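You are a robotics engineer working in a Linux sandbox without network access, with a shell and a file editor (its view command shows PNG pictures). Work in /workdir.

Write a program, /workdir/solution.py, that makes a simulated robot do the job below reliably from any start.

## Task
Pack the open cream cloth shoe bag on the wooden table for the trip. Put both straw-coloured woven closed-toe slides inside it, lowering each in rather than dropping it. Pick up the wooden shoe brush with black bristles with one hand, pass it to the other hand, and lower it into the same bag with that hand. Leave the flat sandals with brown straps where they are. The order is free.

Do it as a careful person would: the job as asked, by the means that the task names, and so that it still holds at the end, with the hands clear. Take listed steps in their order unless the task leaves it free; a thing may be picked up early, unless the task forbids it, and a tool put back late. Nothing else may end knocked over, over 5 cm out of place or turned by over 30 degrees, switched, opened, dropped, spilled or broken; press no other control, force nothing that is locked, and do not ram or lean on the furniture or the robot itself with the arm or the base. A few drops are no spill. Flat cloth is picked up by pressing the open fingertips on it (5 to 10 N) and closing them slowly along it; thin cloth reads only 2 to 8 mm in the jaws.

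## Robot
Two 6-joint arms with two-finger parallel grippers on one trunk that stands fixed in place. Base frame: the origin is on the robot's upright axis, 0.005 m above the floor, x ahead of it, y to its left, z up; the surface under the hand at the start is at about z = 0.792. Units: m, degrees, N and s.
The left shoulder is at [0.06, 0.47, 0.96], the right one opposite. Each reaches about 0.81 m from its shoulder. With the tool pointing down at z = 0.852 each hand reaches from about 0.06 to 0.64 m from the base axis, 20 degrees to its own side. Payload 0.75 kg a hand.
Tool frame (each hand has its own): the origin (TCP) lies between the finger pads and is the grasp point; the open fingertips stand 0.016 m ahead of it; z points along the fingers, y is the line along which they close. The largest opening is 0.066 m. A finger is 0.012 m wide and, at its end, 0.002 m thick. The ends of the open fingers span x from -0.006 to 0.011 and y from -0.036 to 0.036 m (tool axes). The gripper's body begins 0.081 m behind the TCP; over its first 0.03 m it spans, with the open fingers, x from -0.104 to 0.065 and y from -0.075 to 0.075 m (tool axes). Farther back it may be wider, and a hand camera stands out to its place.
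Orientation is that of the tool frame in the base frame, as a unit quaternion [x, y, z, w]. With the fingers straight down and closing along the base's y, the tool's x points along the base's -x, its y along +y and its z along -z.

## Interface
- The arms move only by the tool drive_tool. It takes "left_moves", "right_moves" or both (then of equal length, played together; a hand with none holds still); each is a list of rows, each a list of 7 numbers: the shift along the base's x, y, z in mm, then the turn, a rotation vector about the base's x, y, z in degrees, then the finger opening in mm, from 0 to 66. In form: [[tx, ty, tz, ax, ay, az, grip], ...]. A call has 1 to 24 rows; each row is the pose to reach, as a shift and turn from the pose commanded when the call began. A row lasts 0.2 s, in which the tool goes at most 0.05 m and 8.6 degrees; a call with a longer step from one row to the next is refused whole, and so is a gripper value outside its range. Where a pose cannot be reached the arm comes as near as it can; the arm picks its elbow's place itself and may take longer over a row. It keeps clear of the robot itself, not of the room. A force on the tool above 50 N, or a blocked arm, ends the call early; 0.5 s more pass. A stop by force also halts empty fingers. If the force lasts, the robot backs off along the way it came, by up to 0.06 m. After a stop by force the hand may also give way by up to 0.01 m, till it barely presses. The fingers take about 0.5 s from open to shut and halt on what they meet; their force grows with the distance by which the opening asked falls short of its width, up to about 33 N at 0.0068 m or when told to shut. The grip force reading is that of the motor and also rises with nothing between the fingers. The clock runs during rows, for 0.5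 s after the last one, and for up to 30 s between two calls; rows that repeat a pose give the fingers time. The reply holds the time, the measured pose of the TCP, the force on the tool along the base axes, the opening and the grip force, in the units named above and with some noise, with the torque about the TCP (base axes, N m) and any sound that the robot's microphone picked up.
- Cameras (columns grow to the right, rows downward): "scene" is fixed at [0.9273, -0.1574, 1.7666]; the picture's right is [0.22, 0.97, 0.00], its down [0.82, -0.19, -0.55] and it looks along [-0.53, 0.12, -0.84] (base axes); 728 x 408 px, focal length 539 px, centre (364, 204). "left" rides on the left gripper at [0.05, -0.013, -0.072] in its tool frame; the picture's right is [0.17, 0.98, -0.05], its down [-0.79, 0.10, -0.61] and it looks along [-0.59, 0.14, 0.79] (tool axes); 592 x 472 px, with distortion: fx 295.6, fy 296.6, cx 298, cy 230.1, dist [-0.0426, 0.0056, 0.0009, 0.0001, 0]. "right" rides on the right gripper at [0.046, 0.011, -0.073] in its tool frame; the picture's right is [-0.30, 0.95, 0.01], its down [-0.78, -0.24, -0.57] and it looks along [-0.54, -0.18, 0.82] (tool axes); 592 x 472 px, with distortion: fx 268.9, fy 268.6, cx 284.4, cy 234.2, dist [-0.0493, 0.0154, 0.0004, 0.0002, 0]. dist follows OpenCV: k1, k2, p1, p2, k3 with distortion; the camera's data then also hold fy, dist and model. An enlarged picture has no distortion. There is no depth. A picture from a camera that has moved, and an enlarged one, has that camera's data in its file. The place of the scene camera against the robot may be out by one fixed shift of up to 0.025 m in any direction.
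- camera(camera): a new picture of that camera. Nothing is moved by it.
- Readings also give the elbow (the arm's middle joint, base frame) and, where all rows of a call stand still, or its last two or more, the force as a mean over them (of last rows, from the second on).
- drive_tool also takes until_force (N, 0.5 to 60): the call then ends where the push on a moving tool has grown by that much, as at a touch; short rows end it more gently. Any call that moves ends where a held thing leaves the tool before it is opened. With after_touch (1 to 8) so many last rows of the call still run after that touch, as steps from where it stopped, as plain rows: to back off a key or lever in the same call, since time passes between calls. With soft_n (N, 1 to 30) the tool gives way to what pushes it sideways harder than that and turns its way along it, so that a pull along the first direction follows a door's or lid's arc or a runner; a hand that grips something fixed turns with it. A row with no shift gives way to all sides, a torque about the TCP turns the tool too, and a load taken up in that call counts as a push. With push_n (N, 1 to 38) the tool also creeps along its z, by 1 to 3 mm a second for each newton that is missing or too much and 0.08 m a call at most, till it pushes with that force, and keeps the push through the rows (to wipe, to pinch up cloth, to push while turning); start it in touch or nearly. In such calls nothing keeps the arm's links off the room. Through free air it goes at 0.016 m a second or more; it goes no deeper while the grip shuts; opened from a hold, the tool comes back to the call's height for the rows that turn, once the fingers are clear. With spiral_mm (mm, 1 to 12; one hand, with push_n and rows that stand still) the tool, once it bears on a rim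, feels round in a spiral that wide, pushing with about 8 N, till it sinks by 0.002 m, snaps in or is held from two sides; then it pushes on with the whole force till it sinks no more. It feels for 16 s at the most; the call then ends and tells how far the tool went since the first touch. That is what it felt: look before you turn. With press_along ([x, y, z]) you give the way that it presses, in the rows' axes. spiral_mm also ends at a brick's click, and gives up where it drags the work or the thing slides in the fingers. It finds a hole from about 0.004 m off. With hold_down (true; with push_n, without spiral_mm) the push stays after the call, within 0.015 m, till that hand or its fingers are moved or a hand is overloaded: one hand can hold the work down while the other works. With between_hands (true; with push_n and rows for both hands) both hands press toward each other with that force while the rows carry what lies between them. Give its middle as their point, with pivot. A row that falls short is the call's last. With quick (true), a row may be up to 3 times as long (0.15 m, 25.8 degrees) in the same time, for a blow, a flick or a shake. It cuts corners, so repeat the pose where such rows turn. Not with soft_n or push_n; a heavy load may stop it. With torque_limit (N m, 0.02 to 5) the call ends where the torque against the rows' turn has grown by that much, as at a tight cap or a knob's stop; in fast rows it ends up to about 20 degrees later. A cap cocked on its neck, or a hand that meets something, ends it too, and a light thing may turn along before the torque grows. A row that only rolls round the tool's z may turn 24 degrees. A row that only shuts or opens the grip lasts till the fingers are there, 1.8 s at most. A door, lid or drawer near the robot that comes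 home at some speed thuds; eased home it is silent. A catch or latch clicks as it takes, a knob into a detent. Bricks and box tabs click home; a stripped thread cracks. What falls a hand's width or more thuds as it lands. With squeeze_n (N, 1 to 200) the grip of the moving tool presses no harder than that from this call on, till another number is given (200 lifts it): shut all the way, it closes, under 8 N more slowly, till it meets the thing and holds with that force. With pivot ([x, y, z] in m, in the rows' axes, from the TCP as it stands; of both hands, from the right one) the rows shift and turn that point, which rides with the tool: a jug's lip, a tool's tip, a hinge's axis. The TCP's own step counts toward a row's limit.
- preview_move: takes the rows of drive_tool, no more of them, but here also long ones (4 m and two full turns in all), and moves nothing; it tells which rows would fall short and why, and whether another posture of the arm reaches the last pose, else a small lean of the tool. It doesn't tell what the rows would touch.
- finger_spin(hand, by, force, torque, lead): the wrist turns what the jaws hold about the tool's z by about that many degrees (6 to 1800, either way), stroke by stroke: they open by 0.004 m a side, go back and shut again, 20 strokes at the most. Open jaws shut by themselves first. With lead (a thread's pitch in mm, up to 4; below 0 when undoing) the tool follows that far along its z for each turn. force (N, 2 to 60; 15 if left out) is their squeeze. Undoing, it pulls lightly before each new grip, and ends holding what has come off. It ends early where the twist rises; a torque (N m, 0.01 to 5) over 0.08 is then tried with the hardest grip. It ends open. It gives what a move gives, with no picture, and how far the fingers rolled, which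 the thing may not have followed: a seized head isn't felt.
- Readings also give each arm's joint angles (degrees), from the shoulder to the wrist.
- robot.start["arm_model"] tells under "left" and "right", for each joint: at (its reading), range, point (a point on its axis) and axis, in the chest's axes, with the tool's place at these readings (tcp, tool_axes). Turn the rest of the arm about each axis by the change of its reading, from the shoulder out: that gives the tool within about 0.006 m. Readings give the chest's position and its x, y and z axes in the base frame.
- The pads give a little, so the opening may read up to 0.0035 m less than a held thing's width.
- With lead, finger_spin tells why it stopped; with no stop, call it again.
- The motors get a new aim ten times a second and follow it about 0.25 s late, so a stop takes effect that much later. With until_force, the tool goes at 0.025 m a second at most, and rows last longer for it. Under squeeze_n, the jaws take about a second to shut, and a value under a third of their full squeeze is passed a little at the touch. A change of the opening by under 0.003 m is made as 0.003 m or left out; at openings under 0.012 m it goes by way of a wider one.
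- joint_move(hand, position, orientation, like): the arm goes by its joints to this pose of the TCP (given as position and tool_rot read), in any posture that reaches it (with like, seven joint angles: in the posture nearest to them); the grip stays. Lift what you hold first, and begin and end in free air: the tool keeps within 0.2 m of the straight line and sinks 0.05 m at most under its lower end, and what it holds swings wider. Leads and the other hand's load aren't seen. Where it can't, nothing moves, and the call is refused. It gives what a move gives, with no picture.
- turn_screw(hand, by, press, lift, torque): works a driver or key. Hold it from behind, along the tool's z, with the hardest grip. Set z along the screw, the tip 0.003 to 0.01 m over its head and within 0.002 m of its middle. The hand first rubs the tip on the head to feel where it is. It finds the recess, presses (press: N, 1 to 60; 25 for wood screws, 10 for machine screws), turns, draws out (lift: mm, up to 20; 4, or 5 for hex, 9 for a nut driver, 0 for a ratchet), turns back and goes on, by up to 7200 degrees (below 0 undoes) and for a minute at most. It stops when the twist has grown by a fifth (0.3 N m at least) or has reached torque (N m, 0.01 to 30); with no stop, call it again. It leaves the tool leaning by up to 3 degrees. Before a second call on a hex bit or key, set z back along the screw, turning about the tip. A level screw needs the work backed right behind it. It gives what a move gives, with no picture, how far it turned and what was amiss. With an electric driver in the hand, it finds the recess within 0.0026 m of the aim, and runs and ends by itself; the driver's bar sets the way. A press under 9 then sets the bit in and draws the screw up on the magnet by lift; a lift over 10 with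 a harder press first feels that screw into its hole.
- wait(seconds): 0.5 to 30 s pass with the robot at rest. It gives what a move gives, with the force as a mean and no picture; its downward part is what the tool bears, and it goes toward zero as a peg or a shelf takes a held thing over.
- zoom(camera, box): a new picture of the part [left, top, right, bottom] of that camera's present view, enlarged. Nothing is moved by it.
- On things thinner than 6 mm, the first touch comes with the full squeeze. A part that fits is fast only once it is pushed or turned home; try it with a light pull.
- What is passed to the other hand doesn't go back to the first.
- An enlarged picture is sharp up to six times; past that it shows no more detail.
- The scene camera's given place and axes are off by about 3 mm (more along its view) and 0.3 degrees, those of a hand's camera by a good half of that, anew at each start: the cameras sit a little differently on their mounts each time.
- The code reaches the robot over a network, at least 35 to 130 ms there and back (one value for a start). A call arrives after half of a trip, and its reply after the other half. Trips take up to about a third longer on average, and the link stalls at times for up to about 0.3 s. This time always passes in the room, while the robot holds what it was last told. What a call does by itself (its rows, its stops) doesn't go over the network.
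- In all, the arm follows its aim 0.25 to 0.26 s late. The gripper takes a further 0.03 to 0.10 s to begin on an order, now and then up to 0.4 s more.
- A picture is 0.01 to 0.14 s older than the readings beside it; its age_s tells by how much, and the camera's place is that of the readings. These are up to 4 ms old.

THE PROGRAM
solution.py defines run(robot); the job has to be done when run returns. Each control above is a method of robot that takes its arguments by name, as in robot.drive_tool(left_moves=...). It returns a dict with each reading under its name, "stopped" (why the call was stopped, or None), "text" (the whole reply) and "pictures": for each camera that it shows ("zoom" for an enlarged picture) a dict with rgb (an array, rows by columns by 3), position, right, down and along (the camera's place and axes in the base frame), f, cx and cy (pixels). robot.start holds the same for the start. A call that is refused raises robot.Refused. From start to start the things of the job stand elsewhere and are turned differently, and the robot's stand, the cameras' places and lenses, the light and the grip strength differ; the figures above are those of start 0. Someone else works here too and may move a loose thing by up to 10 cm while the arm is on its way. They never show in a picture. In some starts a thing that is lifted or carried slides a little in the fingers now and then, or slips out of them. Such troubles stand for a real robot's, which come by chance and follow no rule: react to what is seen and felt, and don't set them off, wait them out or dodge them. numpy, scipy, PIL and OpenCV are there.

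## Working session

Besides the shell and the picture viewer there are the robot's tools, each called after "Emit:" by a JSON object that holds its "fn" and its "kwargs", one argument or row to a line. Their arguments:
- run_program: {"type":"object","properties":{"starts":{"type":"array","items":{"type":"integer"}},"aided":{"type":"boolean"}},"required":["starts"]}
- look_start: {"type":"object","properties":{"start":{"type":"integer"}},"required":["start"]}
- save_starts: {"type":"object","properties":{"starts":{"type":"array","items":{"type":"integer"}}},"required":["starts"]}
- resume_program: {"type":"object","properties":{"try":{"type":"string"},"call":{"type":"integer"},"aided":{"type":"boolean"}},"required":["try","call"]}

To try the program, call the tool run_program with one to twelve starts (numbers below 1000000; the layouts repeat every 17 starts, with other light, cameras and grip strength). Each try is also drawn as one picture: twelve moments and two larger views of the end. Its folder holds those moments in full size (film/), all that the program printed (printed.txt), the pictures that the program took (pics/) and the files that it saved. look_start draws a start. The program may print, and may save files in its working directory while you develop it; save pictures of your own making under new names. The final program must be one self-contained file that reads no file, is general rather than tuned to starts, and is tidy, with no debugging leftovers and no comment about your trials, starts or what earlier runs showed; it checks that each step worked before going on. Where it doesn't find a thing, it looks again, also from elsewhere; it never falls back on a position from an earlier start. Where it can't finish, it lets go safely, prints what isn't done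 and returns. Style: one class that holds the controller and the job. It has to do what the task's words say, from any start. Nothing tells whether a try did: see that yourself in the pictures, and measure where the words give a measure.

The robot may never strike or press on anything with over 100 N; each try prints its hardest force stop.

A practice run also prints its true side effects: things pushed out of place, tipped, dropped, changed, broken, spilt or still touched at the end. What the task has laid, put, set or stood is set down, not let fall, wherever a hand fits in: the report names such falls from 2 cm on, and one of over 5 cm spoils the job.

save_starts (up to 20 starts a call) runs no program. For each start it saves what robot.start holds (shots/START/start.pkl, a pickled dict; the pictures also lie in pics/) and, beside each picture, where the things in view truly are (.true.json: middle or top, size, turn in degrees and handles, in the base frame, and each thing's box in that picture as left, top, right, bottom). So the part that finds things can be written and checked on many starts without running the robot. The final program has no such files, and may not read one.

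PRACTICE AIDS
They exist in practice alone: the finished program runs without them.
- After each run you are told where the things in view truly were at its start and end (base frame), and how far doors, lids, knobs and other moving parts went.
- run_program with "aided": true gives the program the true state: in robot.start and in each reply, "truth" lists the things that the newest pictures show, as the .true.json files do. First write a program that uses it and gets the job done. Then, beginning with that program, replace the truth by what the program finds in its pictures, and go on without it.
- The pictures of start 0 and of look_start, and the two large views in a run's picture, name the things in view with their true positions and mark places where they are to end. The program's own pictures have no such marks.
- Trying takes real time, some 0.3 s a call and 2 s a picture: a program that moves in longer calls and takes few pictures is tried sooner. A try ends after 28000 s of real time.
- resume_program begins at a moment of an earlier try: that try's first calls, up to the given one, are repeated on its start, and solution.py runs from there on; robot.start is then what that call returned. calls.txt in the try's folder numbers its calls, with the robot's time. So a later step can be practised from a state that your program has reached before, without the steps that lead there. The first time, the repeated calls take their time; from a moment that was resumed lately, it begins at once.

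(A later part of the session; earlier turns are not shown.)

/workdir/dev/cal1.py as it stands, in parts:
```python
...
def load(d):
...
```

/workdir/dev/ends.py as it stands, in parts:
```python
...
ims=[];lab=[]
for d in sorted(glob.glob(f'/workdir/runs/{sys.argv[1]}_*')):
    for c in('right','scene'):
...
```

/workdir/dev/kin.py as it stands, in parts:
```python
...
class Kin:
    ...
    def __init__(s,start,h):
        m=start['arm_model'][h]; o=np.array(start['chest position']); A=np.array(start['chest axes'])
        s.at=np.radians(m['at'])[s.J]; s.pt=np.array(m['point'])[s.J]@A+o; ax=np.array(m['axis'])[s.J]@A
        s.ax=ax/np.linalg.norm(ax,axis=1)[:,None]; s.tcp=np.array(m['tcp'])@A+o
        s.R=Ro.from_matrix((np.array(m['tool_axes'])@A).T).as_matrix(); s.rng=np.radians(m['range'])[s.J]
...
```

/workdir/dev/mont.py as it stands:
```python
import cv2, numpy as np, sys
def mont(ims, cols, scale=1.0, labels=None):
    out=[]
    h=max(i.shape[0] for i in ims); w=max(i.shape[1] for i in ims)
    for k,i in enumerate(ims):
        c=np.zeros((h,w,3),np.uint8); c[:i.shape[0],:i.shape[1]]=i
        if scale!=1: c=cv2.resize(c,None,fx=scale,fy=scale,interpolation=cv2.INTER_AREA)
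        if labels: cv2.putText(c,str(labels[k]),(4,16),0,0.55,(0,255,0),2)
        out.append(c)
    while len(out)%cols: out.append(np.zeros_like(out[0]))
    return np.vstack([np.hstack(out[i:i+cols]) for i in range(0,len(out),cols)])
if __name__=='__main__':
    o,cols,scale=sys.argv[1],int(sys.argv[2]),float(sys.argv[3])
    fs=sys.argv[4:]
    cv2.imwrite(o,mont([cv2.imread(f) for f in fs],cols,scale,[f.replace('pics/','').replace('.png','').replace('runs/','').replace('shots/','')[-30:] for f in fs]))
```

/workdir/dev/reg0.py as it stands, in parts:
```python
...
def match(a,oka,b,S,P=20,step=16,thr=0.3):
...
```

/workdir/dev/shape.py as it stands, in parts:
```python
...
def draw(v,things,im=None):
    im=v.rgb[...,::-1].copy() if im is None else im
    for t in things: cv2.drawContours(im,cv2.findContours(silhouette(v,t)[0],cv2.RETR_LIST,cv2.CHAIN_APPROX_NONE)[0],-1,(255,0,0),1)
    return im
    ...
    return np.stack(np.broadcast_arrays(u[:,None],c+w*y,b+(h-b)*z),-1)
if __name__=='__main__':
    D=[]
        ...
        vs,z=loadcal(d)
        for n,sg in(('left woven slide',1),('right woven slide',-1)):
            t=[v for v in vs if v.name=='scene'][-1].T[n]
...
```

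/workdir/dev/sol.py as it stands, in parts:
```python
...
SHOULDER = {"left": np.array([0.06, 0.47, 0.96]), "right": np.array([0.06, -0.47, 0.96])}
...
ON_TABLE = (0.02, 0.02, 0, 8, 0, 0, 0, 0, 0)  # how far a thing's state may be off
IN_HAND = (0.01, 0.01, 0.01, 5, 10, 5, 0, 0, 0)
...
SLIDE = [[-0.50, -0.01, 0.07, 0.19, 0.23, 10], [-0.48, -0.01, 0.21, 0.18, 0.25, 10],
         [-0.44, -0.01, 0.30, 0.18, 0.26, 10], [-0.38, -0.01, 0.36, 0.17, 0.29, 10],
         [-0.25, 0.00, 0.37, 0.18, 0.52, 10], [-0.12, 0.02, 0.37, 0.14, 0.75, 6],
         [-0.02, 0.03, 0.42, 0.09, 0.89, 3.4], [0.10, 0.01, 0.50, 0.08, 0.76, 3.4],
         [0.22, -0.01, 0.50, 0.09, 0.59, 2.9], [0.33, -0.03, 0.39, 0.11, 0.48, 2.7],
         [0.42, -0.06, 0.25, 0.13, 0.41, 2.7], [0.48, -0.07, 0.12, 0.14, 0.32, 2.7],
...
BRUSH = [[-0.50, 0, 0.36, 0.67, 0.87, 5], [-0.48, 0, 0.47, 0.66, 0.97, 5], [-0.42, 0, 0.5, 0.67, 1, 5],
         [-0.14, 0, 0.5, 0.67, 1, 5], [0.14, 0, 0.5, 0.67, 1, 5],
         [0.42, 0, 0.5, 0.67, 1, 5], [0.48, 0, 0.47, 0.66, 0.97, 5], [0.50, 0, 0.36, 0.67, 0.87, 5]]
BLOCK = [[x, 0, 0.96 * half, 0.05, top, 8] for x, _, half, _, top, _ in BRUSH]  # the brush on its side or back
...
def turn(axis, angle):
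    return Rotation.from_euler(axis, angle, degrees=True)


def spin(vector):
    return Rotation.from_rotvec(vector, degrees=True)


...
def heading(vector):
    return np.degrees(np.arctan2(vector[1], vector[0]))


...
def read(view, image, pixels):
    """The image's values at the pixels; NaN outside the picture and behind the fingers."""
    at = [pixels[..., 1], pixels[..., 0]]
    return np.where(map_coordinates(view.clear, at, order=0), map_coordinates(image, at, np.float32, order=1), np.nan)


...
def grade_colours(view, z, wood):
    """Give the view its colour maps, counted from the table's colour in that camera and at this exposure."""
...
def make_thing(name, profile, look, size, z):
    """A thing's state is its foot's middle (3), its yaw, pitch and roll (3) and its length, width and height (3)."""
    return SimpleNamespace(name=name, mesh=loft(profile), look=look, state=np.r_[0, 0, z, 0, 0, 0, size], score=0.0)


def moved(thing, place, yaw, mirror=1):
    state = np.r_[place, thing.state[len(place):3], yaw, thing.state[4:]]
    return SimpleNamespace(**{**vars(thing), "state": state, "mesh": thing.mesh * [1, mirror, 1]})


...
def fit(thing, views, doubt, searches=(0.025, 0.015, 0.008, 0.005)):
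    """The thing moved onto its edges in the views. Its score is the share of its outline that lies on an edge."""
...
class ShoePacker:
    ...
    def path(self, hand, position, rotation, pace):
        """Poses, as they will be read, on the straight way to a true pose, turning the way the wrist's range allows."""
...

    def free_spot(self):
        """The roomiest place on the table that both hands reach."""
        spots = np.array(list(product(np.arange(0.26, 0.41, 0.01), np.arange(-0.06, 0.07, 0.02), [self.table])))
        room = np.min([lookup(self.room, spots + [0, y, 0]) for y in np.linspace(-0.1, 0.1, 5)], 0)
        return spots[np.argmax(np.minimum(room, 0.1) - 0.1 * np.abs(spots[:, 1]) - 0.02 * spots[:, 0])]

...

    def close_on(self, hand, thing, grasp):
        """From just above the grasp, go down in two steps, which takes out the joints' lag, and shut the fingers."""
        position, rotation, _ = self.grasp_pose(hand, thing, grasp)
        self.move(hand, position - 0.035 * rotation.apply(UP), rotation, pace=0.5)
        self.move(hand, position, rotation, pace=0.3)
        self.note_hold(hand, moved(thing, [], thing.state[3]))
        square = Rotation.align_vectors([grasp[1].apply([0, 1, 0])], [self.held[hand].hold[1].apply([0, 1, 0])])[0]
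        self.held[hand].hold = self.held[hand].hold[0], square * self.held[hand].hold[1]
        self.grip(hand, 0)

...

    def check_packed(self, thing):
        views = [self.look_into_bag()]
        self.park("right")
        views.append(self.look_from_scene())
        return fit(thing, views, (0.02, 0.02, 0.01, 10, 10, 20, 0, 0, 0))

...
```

```bash
cd /workdir && cat > dev/tr.py <<'E'
"""tr.py run from to [v] : compact trace between call numbers"""
import sys,re,glob
d=glob.glob(f'/workdir/runs/{sys.argv[1]}')[0]; a,b=int(sys.argv[2]),int(sys.argv[3]); v=sys.argv[4] if len(sys.argv)>4 else ''
n=0; last={}
for l in open(d+'/trace.txt'):
    l=l.rstrip(); m=re.match(r'\s+#(\d+)',l)
    if m: n=int(m[1])
    if ' camera ' in l or ' zoom ' in l:
        T=eval(l[l.index('} [')+2:]); ch=[t for t in T if last.get(t[0])!=t]; last.update({t[0]:t for t in T})
        l=f"  #{n} cam {l.split(chr(39))[3][0]} "+' '.join(f'{t[0][:6]}{t[1]}{t[2]:.0f}/{t[3]}' for t in ch)
        if not ch and 'c' not in v: continue
    if not a<=n<=b: continue
    if l.startswith(('align','look','osition','free_spot','watch')) or 'chest axes' in l: continue
    if l.startswith(('  -> True','      err')) and 'e' not in v: continue
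    if re.match(r'\s+#\d+ [lr] t',l):
        if 'm' not in v and 'stopped' not in l and 'SHORT' not in l and "['" not in l: continue
        l=l.replace('stopped in ','STOP ')[:170]
    if l.startswith(('follow','check_packed')): l=l.split()[0]
    if l.startswith(('pick','close_on')): l=' '.join(l.split()[:2])
    l=re.sub(r'(slide|brush|bag)\[([^\]]*)\]',lambda m:m[1]+'['+' '.join(x if i<3 else f'{float(x):.0f}' for i,x in enumerate(m[2].split(', ')[:6]))+']',l).replace(', ',' ')
    print(l.strip() if l.startswith('  ->') else '\n'+l.strip(),end=' ')
print()
E
python dev/tr.py 017_start2 25 200
```

```text
recover 
pack_slide 0 2 
search slide 2 -> slide[0.428 -0.176 0.708 299 0 0] s0.91 slide[0.333 0.169 0.708 57 0 0] s0.91 
pick right 
follow -> slide[0.428 -0.177 0.708 300 0 0] s1.00 
follow -> slide[0.429 -0.177 0.708 300 0 0] s1.00 
close_on right 
carry right [ 0.41  -0.177  0.868] . -> slide[0.405 -0.18 0.865 95 1 3] s1.00 
inspect_slide 
#47 cam l left w[0.405 -0.172 0.901]93/5 
follow -> slide[0.403 -0.187 0.864 92 6 2] s0.69 
carry right [ 0.655 -0.21   0.841] . . -> slide[0.645 -0.088 0.88 95 -19 -19] s0.69 
carry right [ 0.655 -0.218  0.766] . . -> slide[0.645 -0.103 0.826 95 -25 -12] s0.69 
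carry right [ 0.661 -0.282  0.739] . . -> slide[0.651 -0.164 0.793 96 -23 -9] s0.69 
carry right [ 0.665 -0.287  0.73 ] . . -> slide[0.65 -0.159 0.763 96 -11 -11] s0.69 
carry right [ 0.684 -0.285  0.708] . . -> slide[0.676 -0.156 0.73 95 -0 -22] s0.69 
let_go right -> slide[0.676 -0.156 0.73 95 -0 -22] s0.69 
check_packed 
#58 cam r left w[0.674 -0.14 0.747]92/0 -> slide[0.672 -0.149 0.711 92 0 2] s0.80 
recover 
pack_slide 0 1 
search slide 1 -> slide[0.333 0.169 0.708 57 0 0] s0.94 
pick right 
follow -> slide[0.332 0.17 0.708 57 0 0] s1.00 
follow -> slide[0.333 0.171 0.708 58 0 0] s1.00 
close_on right 
carry right [ 0.41  -0.177  0.868] . -> slide[0.409 -0.178 0.868 95 -1 1] s1.00 
inspect_slide 
#79 cam l right [0.406 -0.184 0.904]97/4 
follow -> slide[0.403 -0.191 0.866 96 -2 4] s0.65 
carry right [ 0.616 -0.214  0.841] . . -> slide[0.607 -0.089 0.875 95 -18 0] s0.65 
carry right [ 0.617 -0.222  0.766] . . -> slide[0.602 -0.106 0.818 95 -25 1] s0.65 
carry right [ 0.622 -0.287  0.739] . . -> slide[0.612 -0.166 0.79 95 -23 0] s0.65 
carry right [ 0.619 -0.293  0.73 ] . . -> slide[0.608 -0.164 0.757 96 -11 -0] s0.65 
carry right [ 0.599 -0.295  0.708] . . -> slide[0.588 -0.166 0.709 95 -0 0] s0.65 
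let_go right -> slide[0.588 -0.166 0.709 95 -0 0] s0.65 
check_packed 
#90 cam r left w[0.508 -0.095 0.98]-179/57 right [0.58 -0.172 0.747]95/0 
#93 cam s left w[0.26 -0.302 1.025]14/32 -> slide[0.575 -0.172 0.714 94 11 8] s0.55 
recover 
pack_brush 0 
take_brush 
search brush -> brush[0.537 0.322 0.708 173 0 0] s0.92 
pick left 
follow -> brush[0.541 0.319 0.708 353 0 0] s0.96 
follow -> brush[0.534 0.321 0.708 353 0 0] s0.89 
close_on left 
pass_brush -> [0.34  0.    0.708] 
#107 l t 212.6 [0.4994 0.322 0.8783] F [4.5 -2.9 0.0] gap 0.0 q [23 12 0 122 -62 11 70] STOP row 9 (left hand): the held thing left the tool; the commanded p 
recover 
pack_brush 1 
take_brush 
search brush 
#112 cam s left w[0.259 -0.301 1.025]14/33 shoe b[0.508 0.33 0.739]-6/0 -> brush[0.511 0.328 0.708 174 0 0] s0.85 
bring_within_reach brush[0.511 0.328 0.708 354 0 0] s0.85 
pick left 
follow -> brush[0.512 0.327 0.708 354 0 0] s0.92 
follow -> brush[0.505 0.328 0.708 354 0 0] s0.89 
close_on left 
lay_on_table left -> [0.34  0.    0.708] 
carry left [0.34  0.    0.848] . -> brush[0.341 0.006 0.843 -89 1 -2] s0.89 
carry left [0.34  0.    0.738] . -> brush[0.335 -0.003 0.741 -91 -0 -0] s0.89 
carry left [0.34  0.    0.705] . -> brush[0.345 0.001 0.706 -89 -0 0] s0.89 
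let_go left -> brush[0.345 0.001 0.706 -89 -0 0] s0.89 
search brush 
#133 cam s shoe b[0.345 0.001 0.739]-89/0 -> brush[0.342 0.003 0.708 91 0 0] s0.71 
pick left 
#137 cam l left w[0.259 -0.301 1.025]15/33 
follow -> brush[0.343 -0.007 0.708 271 0 0] s1.00 -> False 27 [-2.1 -0.9  2.6] [0. 0. 0.] 
follow 
recover 
pack_brush 2 
take_brush 
search brush -> brush[0.34 0.002 0.708 92 0 0] s0.83 
pick left 
#148 cam l left w[0.259 -0.301 1.024]15/33 
follow -> brush[0.342 -0.015 0.708 270 0 0] s0.94 -> False 25 [-1.7 -0.8  2.8] [0. 0. 0.] 
follow 
recover 
pack_brush 3 
take_brush 
search brush -> brush[0.34 0.002 0.708 89 0 0] s0.81 
pick left 
follow -> brush[0.342 -0.019 0.708 270 0 0] s0.91 
follow -> brush[0.343 -0.014 0.708 271 0 0] s0.86 
close_on left 
pass_brush -> [0.35  0.    0.708] 
carry left [0.35  0.    0.868] . -> brush[0.351 0.005 0.866 -89 0 -0] s0.86 
carry left [0.35  0.    0.748] . -> brush[0.341 0.001 0.748 -91 0 -1] s0.86 
#170 cam l left w[0.401 -0.056 0.838]96/15 shoe b[0.349 0.02 0.774]-90/2 
follow -> brush[0.347 0.016 0.744 -90 4 -5] s0.77 
close_on right 
#173 r t 337.6 [0.3827 -0.0573 0.8054] F [1.0 2.2 0.0] gap 0.0651 q [40 35 0 104 80 32 -107] STOP row 3 (right hand): the force on the tool passed its limit 
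]] | stops so far: 1 the hardest at 50 N | stopped in row 3 (right hand): the force on the tool passed its limit at 50 N (the readings are from after the stop); the commanded pose is now the measured one 
recover 
lay_on_table left -> [0.35  0.    0.708] 
carry left [0.35  0.    0.848] . -> brush[0.352 0.002 0.847 -90 0 -1] s0.77 
carry left [0.35  0.    0.738] . -> brush[0.346 0.0 0.743 -90 -0 1] s0.77 
carry left [0.35  0.    0.705] . -> brush[0.354 -0.002 0.713 -89 -1 0] s0.77 
let_go left -> brush[0.354 -0.002 0.713 -89 -1 0] s0.77 
```

View /workdir/runs/017_start2/film.png

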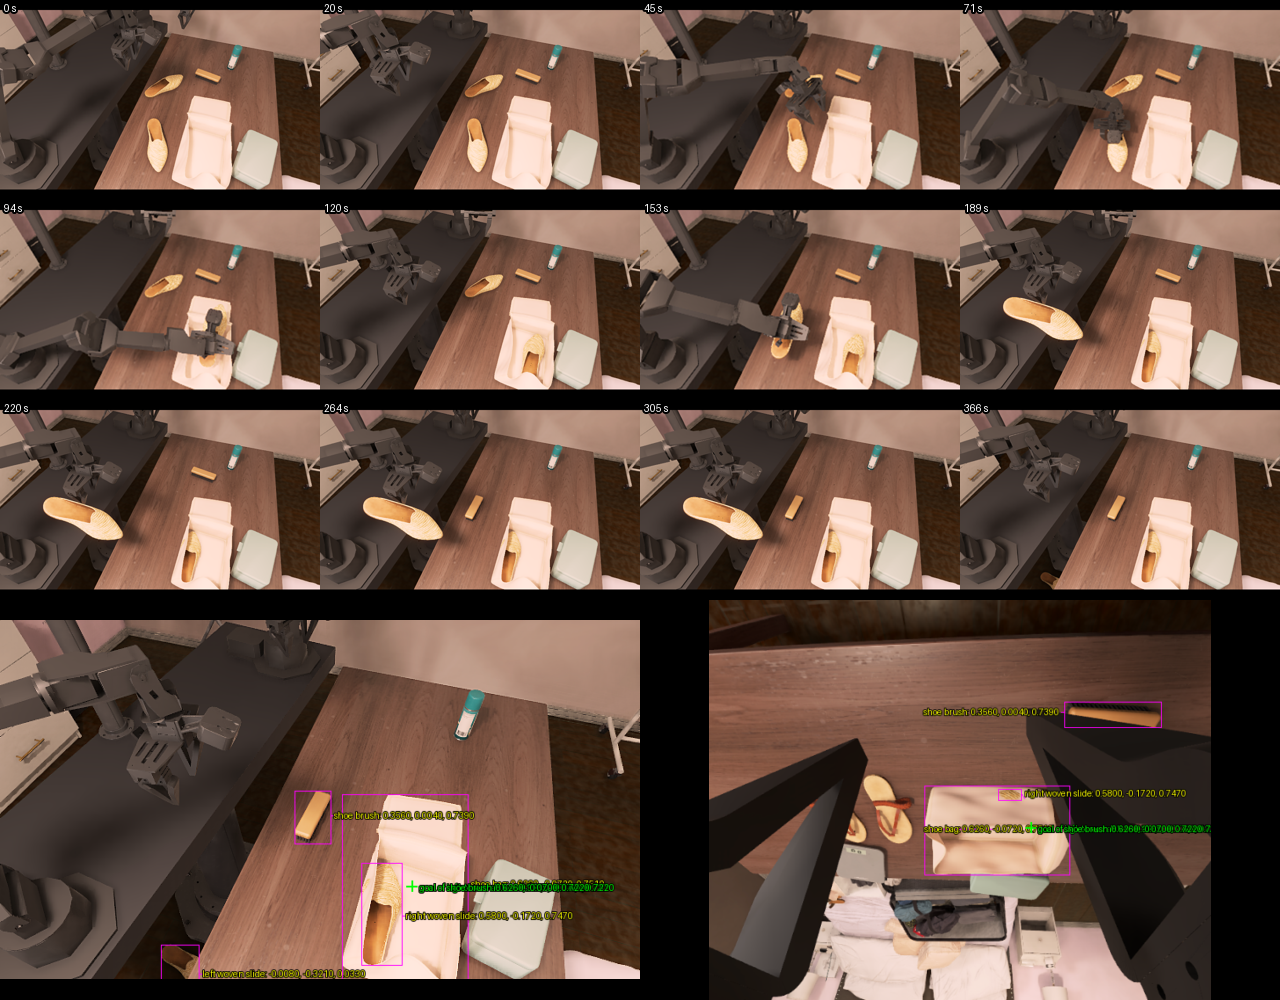

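```bash
cd /workdir && python dev/tr.py 017_start2 83 90 me | cut -c1-200; ls runs/017_start2/pics | grep png | sed -n '20,32p' | tr '\n' ' '; cd dev; cat > d13.py <<'E'
from shape import *
np.set_printoptions(suppress=True,linewidth=200)
for d in sorted(glob.glob('/workdir/runs/'+sys.argv[1]+'_*')):
    R=pickle.load(open(d+'/views.pkl','rb')); z=R['table']; V=R['views']
    zt=V[0].T['shoe brush']['foot_top_z'][0]
    f=lambda h,lo,hi: (np.mean([v.error[3:] for v in V if v.name==h and lo<v.pivot[2]-z<hi and v.error[3:].any()] or [np.zeros(3)],0)*1000).round()
    print(d[-11:],'table err',round((z-zt)*1000),'scene',(V[0].error[3:]*1000).round(),'L hi',f('left',.25,1),'lo',f('left',0,.15),'R hi',f('right',.25,1),'lo',f('right',0,.15),'fail',sum(not v.error[3:].any() for v in V),len(V))
E
python d13.py '01[67]'
```

```text
#83 r t 165.0 [0.6503 -0.1917 0.8302] F [8.7 1.7 2.1] gap 0.0056 q [12 59 0 55 63 55 -104] 
err [-0.  2.  2.] tilt 51 [0. 0. 0.] -> slide[0.612 -0.166 0.79 95 -23 0] s0.65 
carry right [ 0.619 -0.293  0.73 ] . . 
#84 r t 167.0 [0.6458 -0.1828 0.8018] F [-27.4 -9.1 5.4] gap 0.0056 q [16 60 0 52 49 52 -96] 
err [-0.  2.  2.] tilt 41 [ 0. -0.  1.] -> slide[0.608 -0.164 0.757 96 -11 -0] s0.65 
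carry right [ 0.599 -0.295  0.708] . . 
#85 r t 169.4 [0.6253 -0.1774 0.7554] F [11.3 1.6 5.3] gap 0.0056 q [20 60 0 56 36 46 -88] 
err [-0. -1.  1.] tilt 31 [ 0.  0. -0.] -> slide[0.588 -0.166 0.709 95 -0 0] s0.65 
let_go right 
#86 r t 170.9 [0.6259 -0.177 0.7568] F [7.1 1.4 6.0] gap 0.0244 q [20 60 0 56 36 45 -88] 
#87 r t 173.5 [0.6132 -0.2085 0.8259] F [23.6 7.8 -10.7] gap 0.0252 q [17 49 0 65 34 50 -87] 
err [ -1.  -3. -12.] tilt 29 -> slide[0.588 -0.166 0.709 95 -0 0] s0.65 
check_packed 
#88 r t 175.3 [0.6194 -0.2077 0.9169] F [-2.7 -1.1 -13.1] gap 0.0252 q [17 44 0 56 29 62 -79] 
err [6. 1. 3.] tilt 30 
#89 r t 179.9 [0.5051 -0.1683 1.0138] F [-0.2 -2.3 -10.9] gap 0.0651 q [41 24 0 69 -20 71 -121] 
err [ 3.  6. 10.] tilt 28 [-0.  5.  3.] 
#90 cam r left w[0.508 -0.095 0.98]-179/57 right [0.58 -0.172 0.747]95/0 -> True 231 [-4.1  0.9  3.2] [-3. -4. -4.] 
058_left.png 059_scene.png 072_right.png 076_scene.png 081_scene.png 082_left.png 083_right.png 086_right.png 088_right.png 098_left.png 099_scene.png 111_right.png 114_scene.png /016_start1 table err 6 scene [-21.   9. -13.] L hi [ 2. -0. -5.] lo [ 3. -8.  8.] R hi [-3. -1.  3.] lo [-1. -5.  6.] fail 0 54
/016_start8 table err 1 scene [-15.   4.  -2.] L hi [ 1.  1. -0.] lo [-5.  2. -1.] R hi [-1. -0. -4.] lo [2. 2. 3.] fail 0 36
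/016_start9 table err 0 scene [24.  8.  2.] L hi [-1. -2.  2.] lo [5. 3. 1.] R hi [ 1.  0. -1.] lo [3. 1. 0.] fail 0 41
017_start10 table err -3 scene [ 11. -18. -12.] L hi [-0.  0. -0.] lo [ 3.  0. -2.] R hi [-0. -0. -0.] lo [ 1. -3. -3.] fail 5 58
017_start11 table err 11 scene [-13.  -7. -13.] L hi [4. 0. 2.] lo [-9. -0.  5.] R hi [-0. -2. -2.] lo [-2. -3.  1.] fail 3 55
017_start12 table err -6 scene [ 15. -22.   2.] L hi [-2. -1.  1.] lo [ 8.  5. -5.] R hi [ 2. -3. -2.] lo [ 5. -3. -3.] fail 3 36
017_start13 table err -4 scene [-7. -6.  1.] L hi [ 0. -1. -0.] lo [-4. -1. -5.] R hi [-1. -2.  0.] lo [ 3. -0. -2.] fail 0 36
017_start15 table err -3 scene [-1. 21. -2.] L hi [ 4. -0. -0.] lo [0. 0. 0.] R hi [-2. -2. -0.] lo [ 2. -1. -1.] fail 0 39
017_start16 table err -1 scene [  4. -10.  -1.] L hi [ 1. -0.  0.] lo [-2. -1. -2.] R hi [-1. -2. -1.] lo [-3. -0. -1.] fail 3 38
/017_start2 table err -11 scene [-7. -3. -9.] L hi [-6. -0. -5.] lo [  0.  -1. -10.] R hi [ 1. -2.  0.] lo [-6. -2. -7.] fail 2 49
/017_start3 table err 1 scene [  2.  -6. -12.] L hi [2. 1. 1.] lo [-8. -4.  1.] R hi [-1.  0. -3.] lo [ 0.  1. -0.] fail 0 48
/017_start4 table err -3 scene [  7.  15. -12.] L hi [ 1. -1. -2.] lo [ 5. -0. -2.] R hi [ 1. -3. -1.] lo [ 5. -6.  1.] fail 1 36
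/017_start5 table err -3 scene [ 4. 19. -3.] L hi [-0. -1. -1.] lo [-4. -0. -5.] R hi [-1. -0. -0.] lo [-0.  1.  1.] fail 0 31
/017_start6 table err 0 scene [13.  2. -4.] L hi [-0. -1.  3.] lo [-3. -4.  4.] R hi [-0. -1. -3.] lo [ 1. -2. -1.] fail 0 31
/017_start7 table err 2 scene [  1. -17.  -8.] L hi [ 1.  0. -0.] lo [-8. -6.  1.] R hi [-3. -2. -3.] lo [-2. -4.  2.] fail 2 41
```

```bash
cd /workdir/runs/017_start2/pics && python -c "
import cv2,sys; sys.path.insert(0,'/workdir/dev')
from mont import mont
a=cv2.imread('072_right.png'); b=cv2.imread('111_right.png'); c=cv2.resize(cv2.imread('114_scene.png')[130:330,80:330],(592,472))
cv2.imwrite('/tmp/a.jpg',mont([a,b,c],3,.85))"
```

```text
(no output)
```

View /tmp/a.jpg

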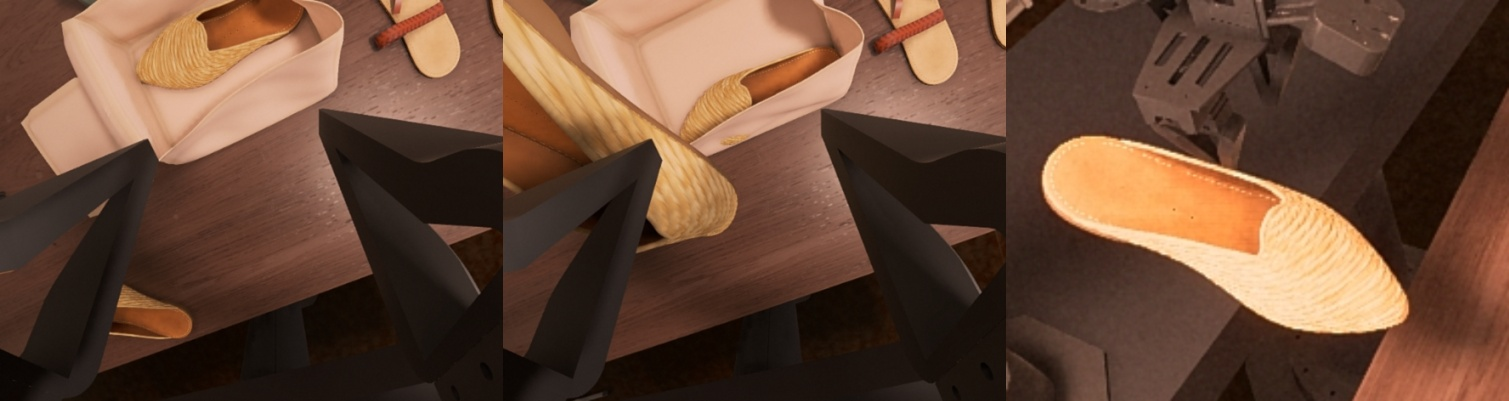

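```bash
cd /workdir/dev && cat > d14.py <<'E'
"""show failed follows"""
from shape import *
import re
np.set_printoptions(suppress=True,linewidth=200)
def cases(pat):
  for d in sorted(glob.glob('/workdir/runs/'+pat+'_*')):
    R=pickle.load(open(d+'/views.pkl','rb')); z=R['table']; V={v.n:v for v in R['views']}; L=open(d+'/trace.txt').read().split('\n'); n=0
    for i,l in enumerate(L):
        m=re.match(r'\s+#(\d+)',l)
        if m: n=int(m[1])
        if l.startswith('follow'):
            name=l.split()[1].split('[')[0]; st=np.array(eval(l[l.index('['):l.index(']')+1])); v=V[n]; grade_colours(v,z,v.wood)
            names=['shoe brush'] if name=='brush' else ['left woven slide','right woven slide']
            k=min(names,key=lambda k:np.linalg.norm(v.T[k]['centre']-st[:3])); t=v.T[k]; up=t['tilt']<45
            th=moved(make_thing(name,SLIDE if name=='slide' else BRUSH if up else BLOCK,straw if up else bristly,st[6:],z),[],0,-1 if k[0]=='r' else 1); th.state=st
            vs=[V[n-1],v] if v.held else [v]
            grade_colours(vs[0],z,vs[0].wood)
            yield d[-11:],n,vs,th,t,L[i+1].startswith('  ->')
if __name__=='__main__':
  ims=[];lab=[];seen=set()
  for d,n,vs,th,t,ok in cases(sys.argv[1]):
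    if not ok:
        f=fit(th,vs,IN_HAND if len(vs)>1 else ON_TABLE); print(d,n,len(vs),th.name,th.state[:4].round(3),t['centre'],t['yaw'],t['tilt'],round(f.score,2),vs[-1].error.round(3))
        if (d,th.name,len(vs)) not in seen: ims+=[draw(v,[th]) for v in vs]; lab+=[f'{d} {n}']*len(vs)
        seen.add((d,th.name,len(vs)))
  cv2.imwrite('/tmp/a.jpg',mont(ims,3,.8,lab))
E
python d14.py 017
```

```text
017_start10 148 1 brush [  0.548   0.277   0.732 258.784] [0.514, 0.326, 0.754] 78.0 0 0.28 [-3.867  1.782  2.234  0.005 -0.001 -0.001]
017_start10 177 1 brush [  0.327   0.      0.732 268.407] [0.322, 0.006, 0.754] 89.0 0 0.48 [-2.442  3.654  0.736  0.     0.     0.   ]
017_start10 188 1 brush [  0.303   0.026   0.732 264.789] [0.322, 0.006, 0.754] 89.0 0 0.41 [-1.993  3.89   0.879  0.     0.     0.   ]
017_start10 199 1 brush [  0.301   0.027   0.732 266.787] [0.322, 0.006, 0.754] 89.0 0 0.47 [-1.946  3.928  0.856  0.     0.     0.   ]
017_start11 70 1 slide [  0.388  -0.437   0.818 257.516] [0.394, -0.445, 0.838] -102.0 0 0.44 [ 0.205  4.22  -0.542 -0.002 -0.003  0.   ]
017_start11 83 1 slide [  0.389  -0.439   0.818 257.98 ] [0.394, -0.445, 0.838] -102.0 0 0.51 [ 0.704  4.509 -0.773 -0.    -0.003  0.001]
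017_start11 96 1 slide [  0.387  -0.444   0.818 258.676] [0.394, -0.445, 0.838] -102.0 0 0.55 [ 0.498  4.854 -0.745  0.    -0.003 -0.   ]
017_start11 109 1 slide [  0.387  -0.444   0.818 258.57 ] [0.394, -0.445, 0.838] -102.0 0 0.48 [ 0.404  4.86  -0.636  0.    -0.003 -0.   ]
017_start11 156 1 brush [  0.347   0.013   0.818 270.368] [0.352, 0.007, 0.828] 90.0 0 0.42 [1.542 0.97  2.506 0.    0.    0.   ]
017_start11 165 1 brush [  0.347   0.013   0.818 270.434] [0.352, 0.007, 0.828] 90.0 0 0.38 [1.379 0.855 2.604 0.    0.    0.   ]
017_start11 174 1 brush [  0.347   0.013   0.818 270.397] [0.352, 0.007, 0.828] 90.0 0 0.42 [1.386 0.827 2.603 0.    0.    0.   ]
017_start13 37 1 slide [  0.288  -0.298   0.702 266.228] [0.332, -0.255, 0.734] -98.0 0 0.18 [ 1.174  1.334  3.204  0.003 -0.    -0.   ]
017_start15 37 1 slide [  0.297  -0.331   0.784 266.211] [0.297, -0.325, 0.82] -94.0 0 0.49 [-0.583 -0.291 -1.734  0.003 -0.002 -0.001]
017_start15 50 1 slide [  0.297  -0.331   0.784 266.043] [0.297, -0.325, 0.82] -94.0 0 0.48 [-0.39  -0.369 -1.701  0.003 -0.     0.   ]
017_start15 63 1 slide [  0.297  -0.332   0.784 266.014] [0.297, -0.325, 0.82] -94.0 0 0.47 [-0.554 -0.36  -1.677  0.003 -0.002 -0.001]
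017_start15 76 1 slide [  0.297  -0.332   0.784 266.098] [0.297, -0.325, 0.82] -94.0 0 0.47 [-0.476 -0.287 -1.705  0.003 -0.001 -0.   ]
017_start15 89 1 slide [  0.297  -0.331   0.784 266.369] [0.297, -0.325, 0.82] -94.0 0 0.47 [-0.479 -0.393 -1.681  0.003 -0.001 -0.   ]
017_start15 102 1 slide [  0.297  -0.332   0.784 265.931] [0.297, -0.325, 0.82] -94.0 0 0.5 [-0.386 -0.445 -1.666  0.002 -0.001  0.   ]
/017_start2 139 1 brush [  0.343  -0.007   0.708 270.568] [0.345, 0.001, 0.739] -89.0 0 0.63 [-1.936  1.153  2.65   0.     0.     0.   ]
/017_start2 150 1 brush [  0.342  -0.015   0.708 269.722] [0.345, 0.001, 0.739] -89.0 0 0.48 [-1.635  0.868  2.797  0.     0.     0.   ]
/017_start3 130 1 brush [  0.687   0.321   0.795 223.412] [0.64, 0.341, 0.816] 43.0 0 0.01 [ 3.237  1.371 -0.738 -0.01  -0.006  0.   ]
```

View /tmp/a.jpg

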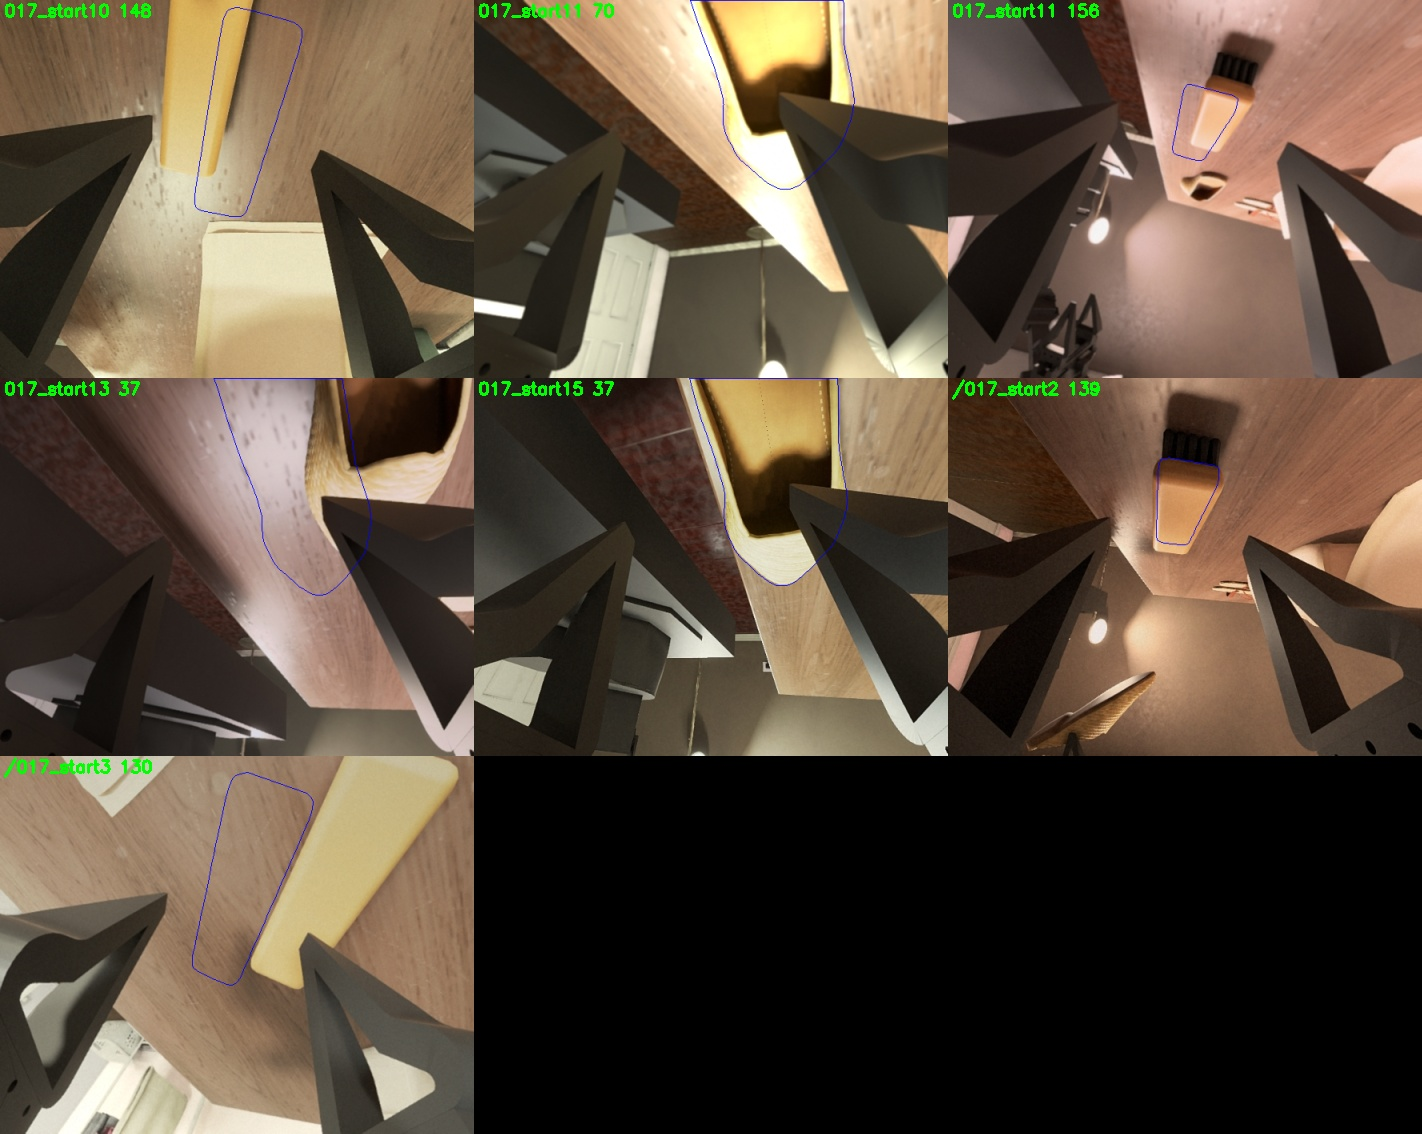

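```bash
cd /workdir/dev && ls ../shots | tr '\n' ' '; cat > d15.py <<'E'
from shape import *
import re
np.set_printoptions(suppress=True,linewidth=200,precision=3)
S=pickle.load(open('/workdir/shots/2/start.pkl','rb')); AM=S['arm_model']
if __name__=='__main__':
    print(AM['left']); print([k for k in S]); print(S['left_joint angles'],S['left_position'])
E
python d15.py
```

```text
0 1 10 11 12 13 14 15 16 17 18 19 2 3 4 5 6 7 8 9 {'at': [31.85, 5.98, 0.0, 80.6, -0.02, 94.19, 31.81], 'range': [[-175.0, 175.0], [-104.0, 70.0], [0.0, 0.0], [2.0, 178.0], [-175.0, 175.0], [-105.0, 126.0], [-175.0, 175.0]], 'point': [[0.06, 0.47, -0.0481], [0.06, 0.47, 0.0], [0.06, 0.47, 0.0], [0.1368, 0.4223, 0.2922], [0.3064, 0.3169, 0.3041], [0.3912, 0.2642, 0.3101], [0.39, 0.265, 0.2054]], 'axis': [[0.0, 0.0, -1.0], [0.5277, 0.8494, 0.0], [0.0, 0.0, 0.0], [0.5277, 0.8494, 0.0], [-0.8479, 0.5268, -0.0597], [0.5277, 0.8494, 0.0003], [0.0112, -0.0073, 0.9999]], 'slides': [False, False, False, False, False, False, False], 'tcp': [0.389, 0.2657, 0.1104], 'tool_axes': [[-0.9999, -0.0001, 0.0105], [0.0, 1.0, 0.0073], [-0.0105, 0.0073, -0.9999]]}
['stopped', 'text', 'time_s', 'left_position', 'left_tool_rot', 'left_contact_force', 'left_ft_torque', 'left_finger_gap', 'left_grasp_force', 'left_joint angles', 'left_elbow', 'right_position', 'right_tool_rot', 'right_contact_force', 'right_ft_torque', 'right_finger_gap', 'right_grasp_force', 'right_joint angles', 'right_elbow', 'chest position', 'chest axes', 'pictures', 'arm_model']
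[31.9, 6.0, 0.0, 80.6, 0.0, 94.2, 31.8] [0.3891, 0.2658, 1.0704]
```

```bash
cd /workdir/dev && cat > d15.py <<'E'
from shape import *
import re
np.set_printoptions(suppress=True,linewidth=200,precision=1)
S=pickle.load(open('/workdir/shots/2/start.pkl','rb')); AM=S['arm_model']
def jac(m,q):
    P=np.array(m['point']+[m['tcp']]); A=np.array(m['axis'])
    for i,d in enumerate(np.array(q)-m['at']):
        r=spin(A[i]*d); P[i+1:]=P[i]+r.apply(P[i+1:]-P[i]); A[i:]=r.apply(A[i:])
    return np.c_[A,np.radians(np.cross(A,P[-1]-P[:-1]))].T,P
def data(pat):
  for d in sorted(glob.glob('/workdir/runs/'+pat+'_*')):
    R=pickle.load(open(d+'/views.pkl','rb')); V={v.n:v for v in R['views']}; q={}; D={'left':[],'right':[]}
    for l in open(d+'/trace.txt'):
        m=re.match(r'\s+#(\d+) ([lr]) t.* q (\[[^\]]*\])',l)
        if m: q[m[2]]=eval(m[3])
        m=re.match(r'\s+#(\d+) camera',l)
        if m: n=int(m[1])
        if l.startswith('  -> True') and n in V and int(l.split()[2])>60:
            v=V[n]; D[v.name].append((q[v.name[0]],v.error,v.pivot))
    yield d[-11:],D
if __name__=='__main__':
  ALL=list(data('01[67]')); pickle.dump(ALL,open('err.pkl','wb'))
  for d,D in ALL:
    for h in D:
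        J=np.array([jac(AM[h],q)[0] for q,_,_ in D[h]]); E=np.array([e for _,e,_ in D[h]])
        W=np.r_[[1/.4]*3,[1/.003]*3]
        A=np.concatenate([J,np.tile(np.r_[np.zeros((3,3)),np.eye(3)*.002],(len(J),1,1))],2)
        x=np.linalg.lstsq(np.r_[(A*W[:,None]).reshape(-1,10),np.eye(10)/3],np.r_[(E*W).ravel(),np.zeros(10)],rcond=None)[0]
        r=E-A@x
        E0=np.array([turn('z',-heading(p-SHOULDER[h])).apply(e.reshape(2,3)).ravel() for _,e,p in D[h]]); E0-=E0.mean(0)
        k=[1,1,1,1000,1000,1000]
        print(d,h[0],len(J),'off',x[[0,1,3,4,5,6]],'max res',abs(r*k).max(0),' was',abs(E0*k).max(0))
E
python d15.py
```

```text
/016_start1 l 20 off [ 1.1 -0.6  0.8 -4.   0.4 -0.9] max res [0.4 0.3 0.2 1.9 5.2 3.5]  was [ 0.6  0.9  2.3  5.7  7.3 11.9]
/016_start1 r 23 off [-0.3 -0.4  0.1  0.7  1.6 -3.3] max res [0.3 0.2 0.3 3.3 5.4 1.9]  was [1.2 1.1 1.2 4.7 4.9 3.4]
/016_start8 l 12 off [ 0.5 -0.2 -0.1 -1.9 -1.   0.4] max res [0.3 0.2 0.2 3.5 1.5 1.6]  was [0.2 0.7 0.8 3.5 3.  2.3]
/016_start8 r 14 off [-1.1 -0.3 -0.   4.3  2.4 -0.8] max res [0.4 0.2 0.2 3.1 2.9 1.8]  was [0.7 2.1 2.5 4.6 7.4 7.5]
/016_start9 l 15 off [-0.5  0.3 -0.2  0.5 -1.2  1.2] max res [0.3 0.3 0.5 4.  2.1 2.9]  was [0.6 1.1 1.3 1.9 6.2 5.4]
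/016_start9 r 15 off [-0.4 -0.3  0.1  1.9 -0.6  1.6] max res [0.2 0.3 0.1 3.  2.1 0.8]  was [0.8 0.6 1.2 2.9 3.5 3.2]
017_start10 l 19 off [-1.1 -0.2 -0.1  4.4  0.5 -0.5] max res [0.3 0.2 0.1 0.7 2.5 2.1]  was [1.  1.4 2.1 4.3 5.1 4.4]
017_start10 r 19 off [-0.6  0.6 -0.8  0.2 -1.4 -2. ] max res [0.4 0.3 0.1 2.4 1.1 2.2]  was [1.2 0.8 0.5 1.1 8.5 2. ]
017_start11 l 16 off [-0.2 -0.6  1.8 -0.4  0.5  2.2] max res [0.1 0.4 0.5 7.3 3.5 3. ]  was [1.5 0.7 1.1 8.4 5.3 2.6]
017_start11 r 22 off [-0.9  0.6 -1.   0.9  2.9 -1.3] max res [0.7 2.2 0.4 9.2 4.3 5.2]  was [1.  2.2 0.9 5.9 5.7 3.1]
017_start12 l 9 off [-0.4  0.6 -1.2  1.3 -1.9  4.2] max res [0.3 0.2 0.2 3.8 1.8 2.4]  was [1.6 0.6 0.4 5.6 8.5 4.3]
017_start12 r 13 off [-1.4  0.6 -1.3  2.8 -0.3  0.6] max res [0.4 0.5 0.3 5.2 3.9 3.5]  was [0.3 0.3 1.4 1.3 7.3 2.7]
017_start13 l 9 off [-0.  -0.  -0.2 -0.  -1.2  2.8] max res [0.2 0.3 0.4 1.3 2.7 1.8]  was [2.1 1.4 1.1 4.6 3.5 4.1]
017_start13 r 15 off [-0.5  0.2 -0.3  1.   0.2 -4.6] max res [0.2 0.2 0.1 2.9 3.4 2.5]  was [2.6 1.9 1.2 3.5 3.3 2.2]
017_start15 l 8 off [ 1.5  0.4 -0.2 -3.2 -0.1 -0.3] max res [0.  0.  0.  0.1 0.1 0.1]  was [0.  0.  0.  0.1 0.  0.1]
017_start15 r 23 off [-0.   0.2 -0.8 -0.1  0.6  1.8] max res [0.2 0.5 0.4 4.6 3.5 2.1]  was [1.2 0.2 0.3 3.7 2.9 2.8]
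017_start16 l 10 off [ 1.1  0.3 -0.6 -3.7  0.3 -1. ] max res [0.2 0.2 0.1 0.9 1.5 1.1]  was [0.5 0.1 0.5 2.6 3.2 1.8]
017_start16 r 15 off [ 0.   0.1 -0.1  0.5 -0.9  0.4] max res [0.2 0.2 0.1 2.9 2.2 1.6]  was [0.4 0.5 0.8 1.4 3.7 1.3]
/017_start2 l 14 off [ 0.1  0.3 -0.4  2.1  0.1  1.9] max res [0.6 0.3 0.2 1.6 3.3 4.1]  was [1.1 0.5 0.9 2.2 6.4 3.5]
/017_start2 r 16 off [ 1.1  2.5 -1.4 -3.7 -0.2 -1.8] max res [0.7 0.9 0.4 4.7 5.8 4.1]  was [1.2 0.7 1.6 9.6 9.5 9.2]
/017_start3 l 18 off [ 0.5 -0.1  0.4 -2.6  1.9 -0. ] max res [0.4 0.1 0.2 4.8 4.4 2.5]  was [1.7 1.1 2.6 6.7 6.7 8.1]
/017_start3 r 17 off [-0.1 -0.3 -0.1  1.7 -0.9 -2.1] max res [0.2 0.3 0.2 1.9 2.4 1.1]  was [1.8 0.9 1.7 2.7 3.9 3.6]
/017_start4 l 11 off [-0.1 -0.  -0.5  0.7 -1.4 -1.5] max res [0.2 0.3 0.1 1.3 1.6 1. ]  was [1.1 0.4 1.4 2.6 4.2 4. ]
/017_start4 r 14 off [-1.1  0.6 -0.7  4.  -0.   1.9] max res [0.4 0.3 0.4 4.1 2.5 3.3]  was [0.8 0.3 2.  3.5 7.2 4.8]
/017_start5 l 7 off [ 0.4  0.  -0.2 -1.7 -0.8  1.8] max res [0.2 0.1 0.1 1.1 0.5 2.6]  was [0.7 1.  0.9 2.4 1.8 4.6]
/017_start5 r 13 off [-0.2 -0.3 -0.2  1.5 -0.   3.3] max res [0.4 0.4 0.2 1.9 3.1 1.7]  was [1.8 1.2 0.5 1.5 2.4 2.5]
/017_start6 l 9 off [ 0.1 -0.2 -0.1 -0.6 -0.8 -1.1] max res [0.3 0.3 0.1 2.2 3.2 0.9]  was [0.7 0.8 0.6 2.4 4.2 1.7]
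/017_start6 r 13 off [-0.4 -0.1  0.3  1.2 -0.3  0.5] max res [0.4 0.3 0.2 2.  1.9 1.3]  was [0.6 0.3 0.7 1.9 2.6 3. ]
/017_start7 l 11 off [ 0.5  0.1  0.4 -2.9  1.2 -1.2] max res [0.3 0.3 0.1 1.  1.2 2.5]  was [ 1.1  1.5  1.9  4.4 13.2  7.8]
/017_start7 r 17 off [-0.1 -0.  -0.1  1.2  1.3 -2.5] max res [0.2 0.4 0.3 2.  3.4 2.8]  was [0.8 2.  0.8 3.8 2.7 4.3]
```

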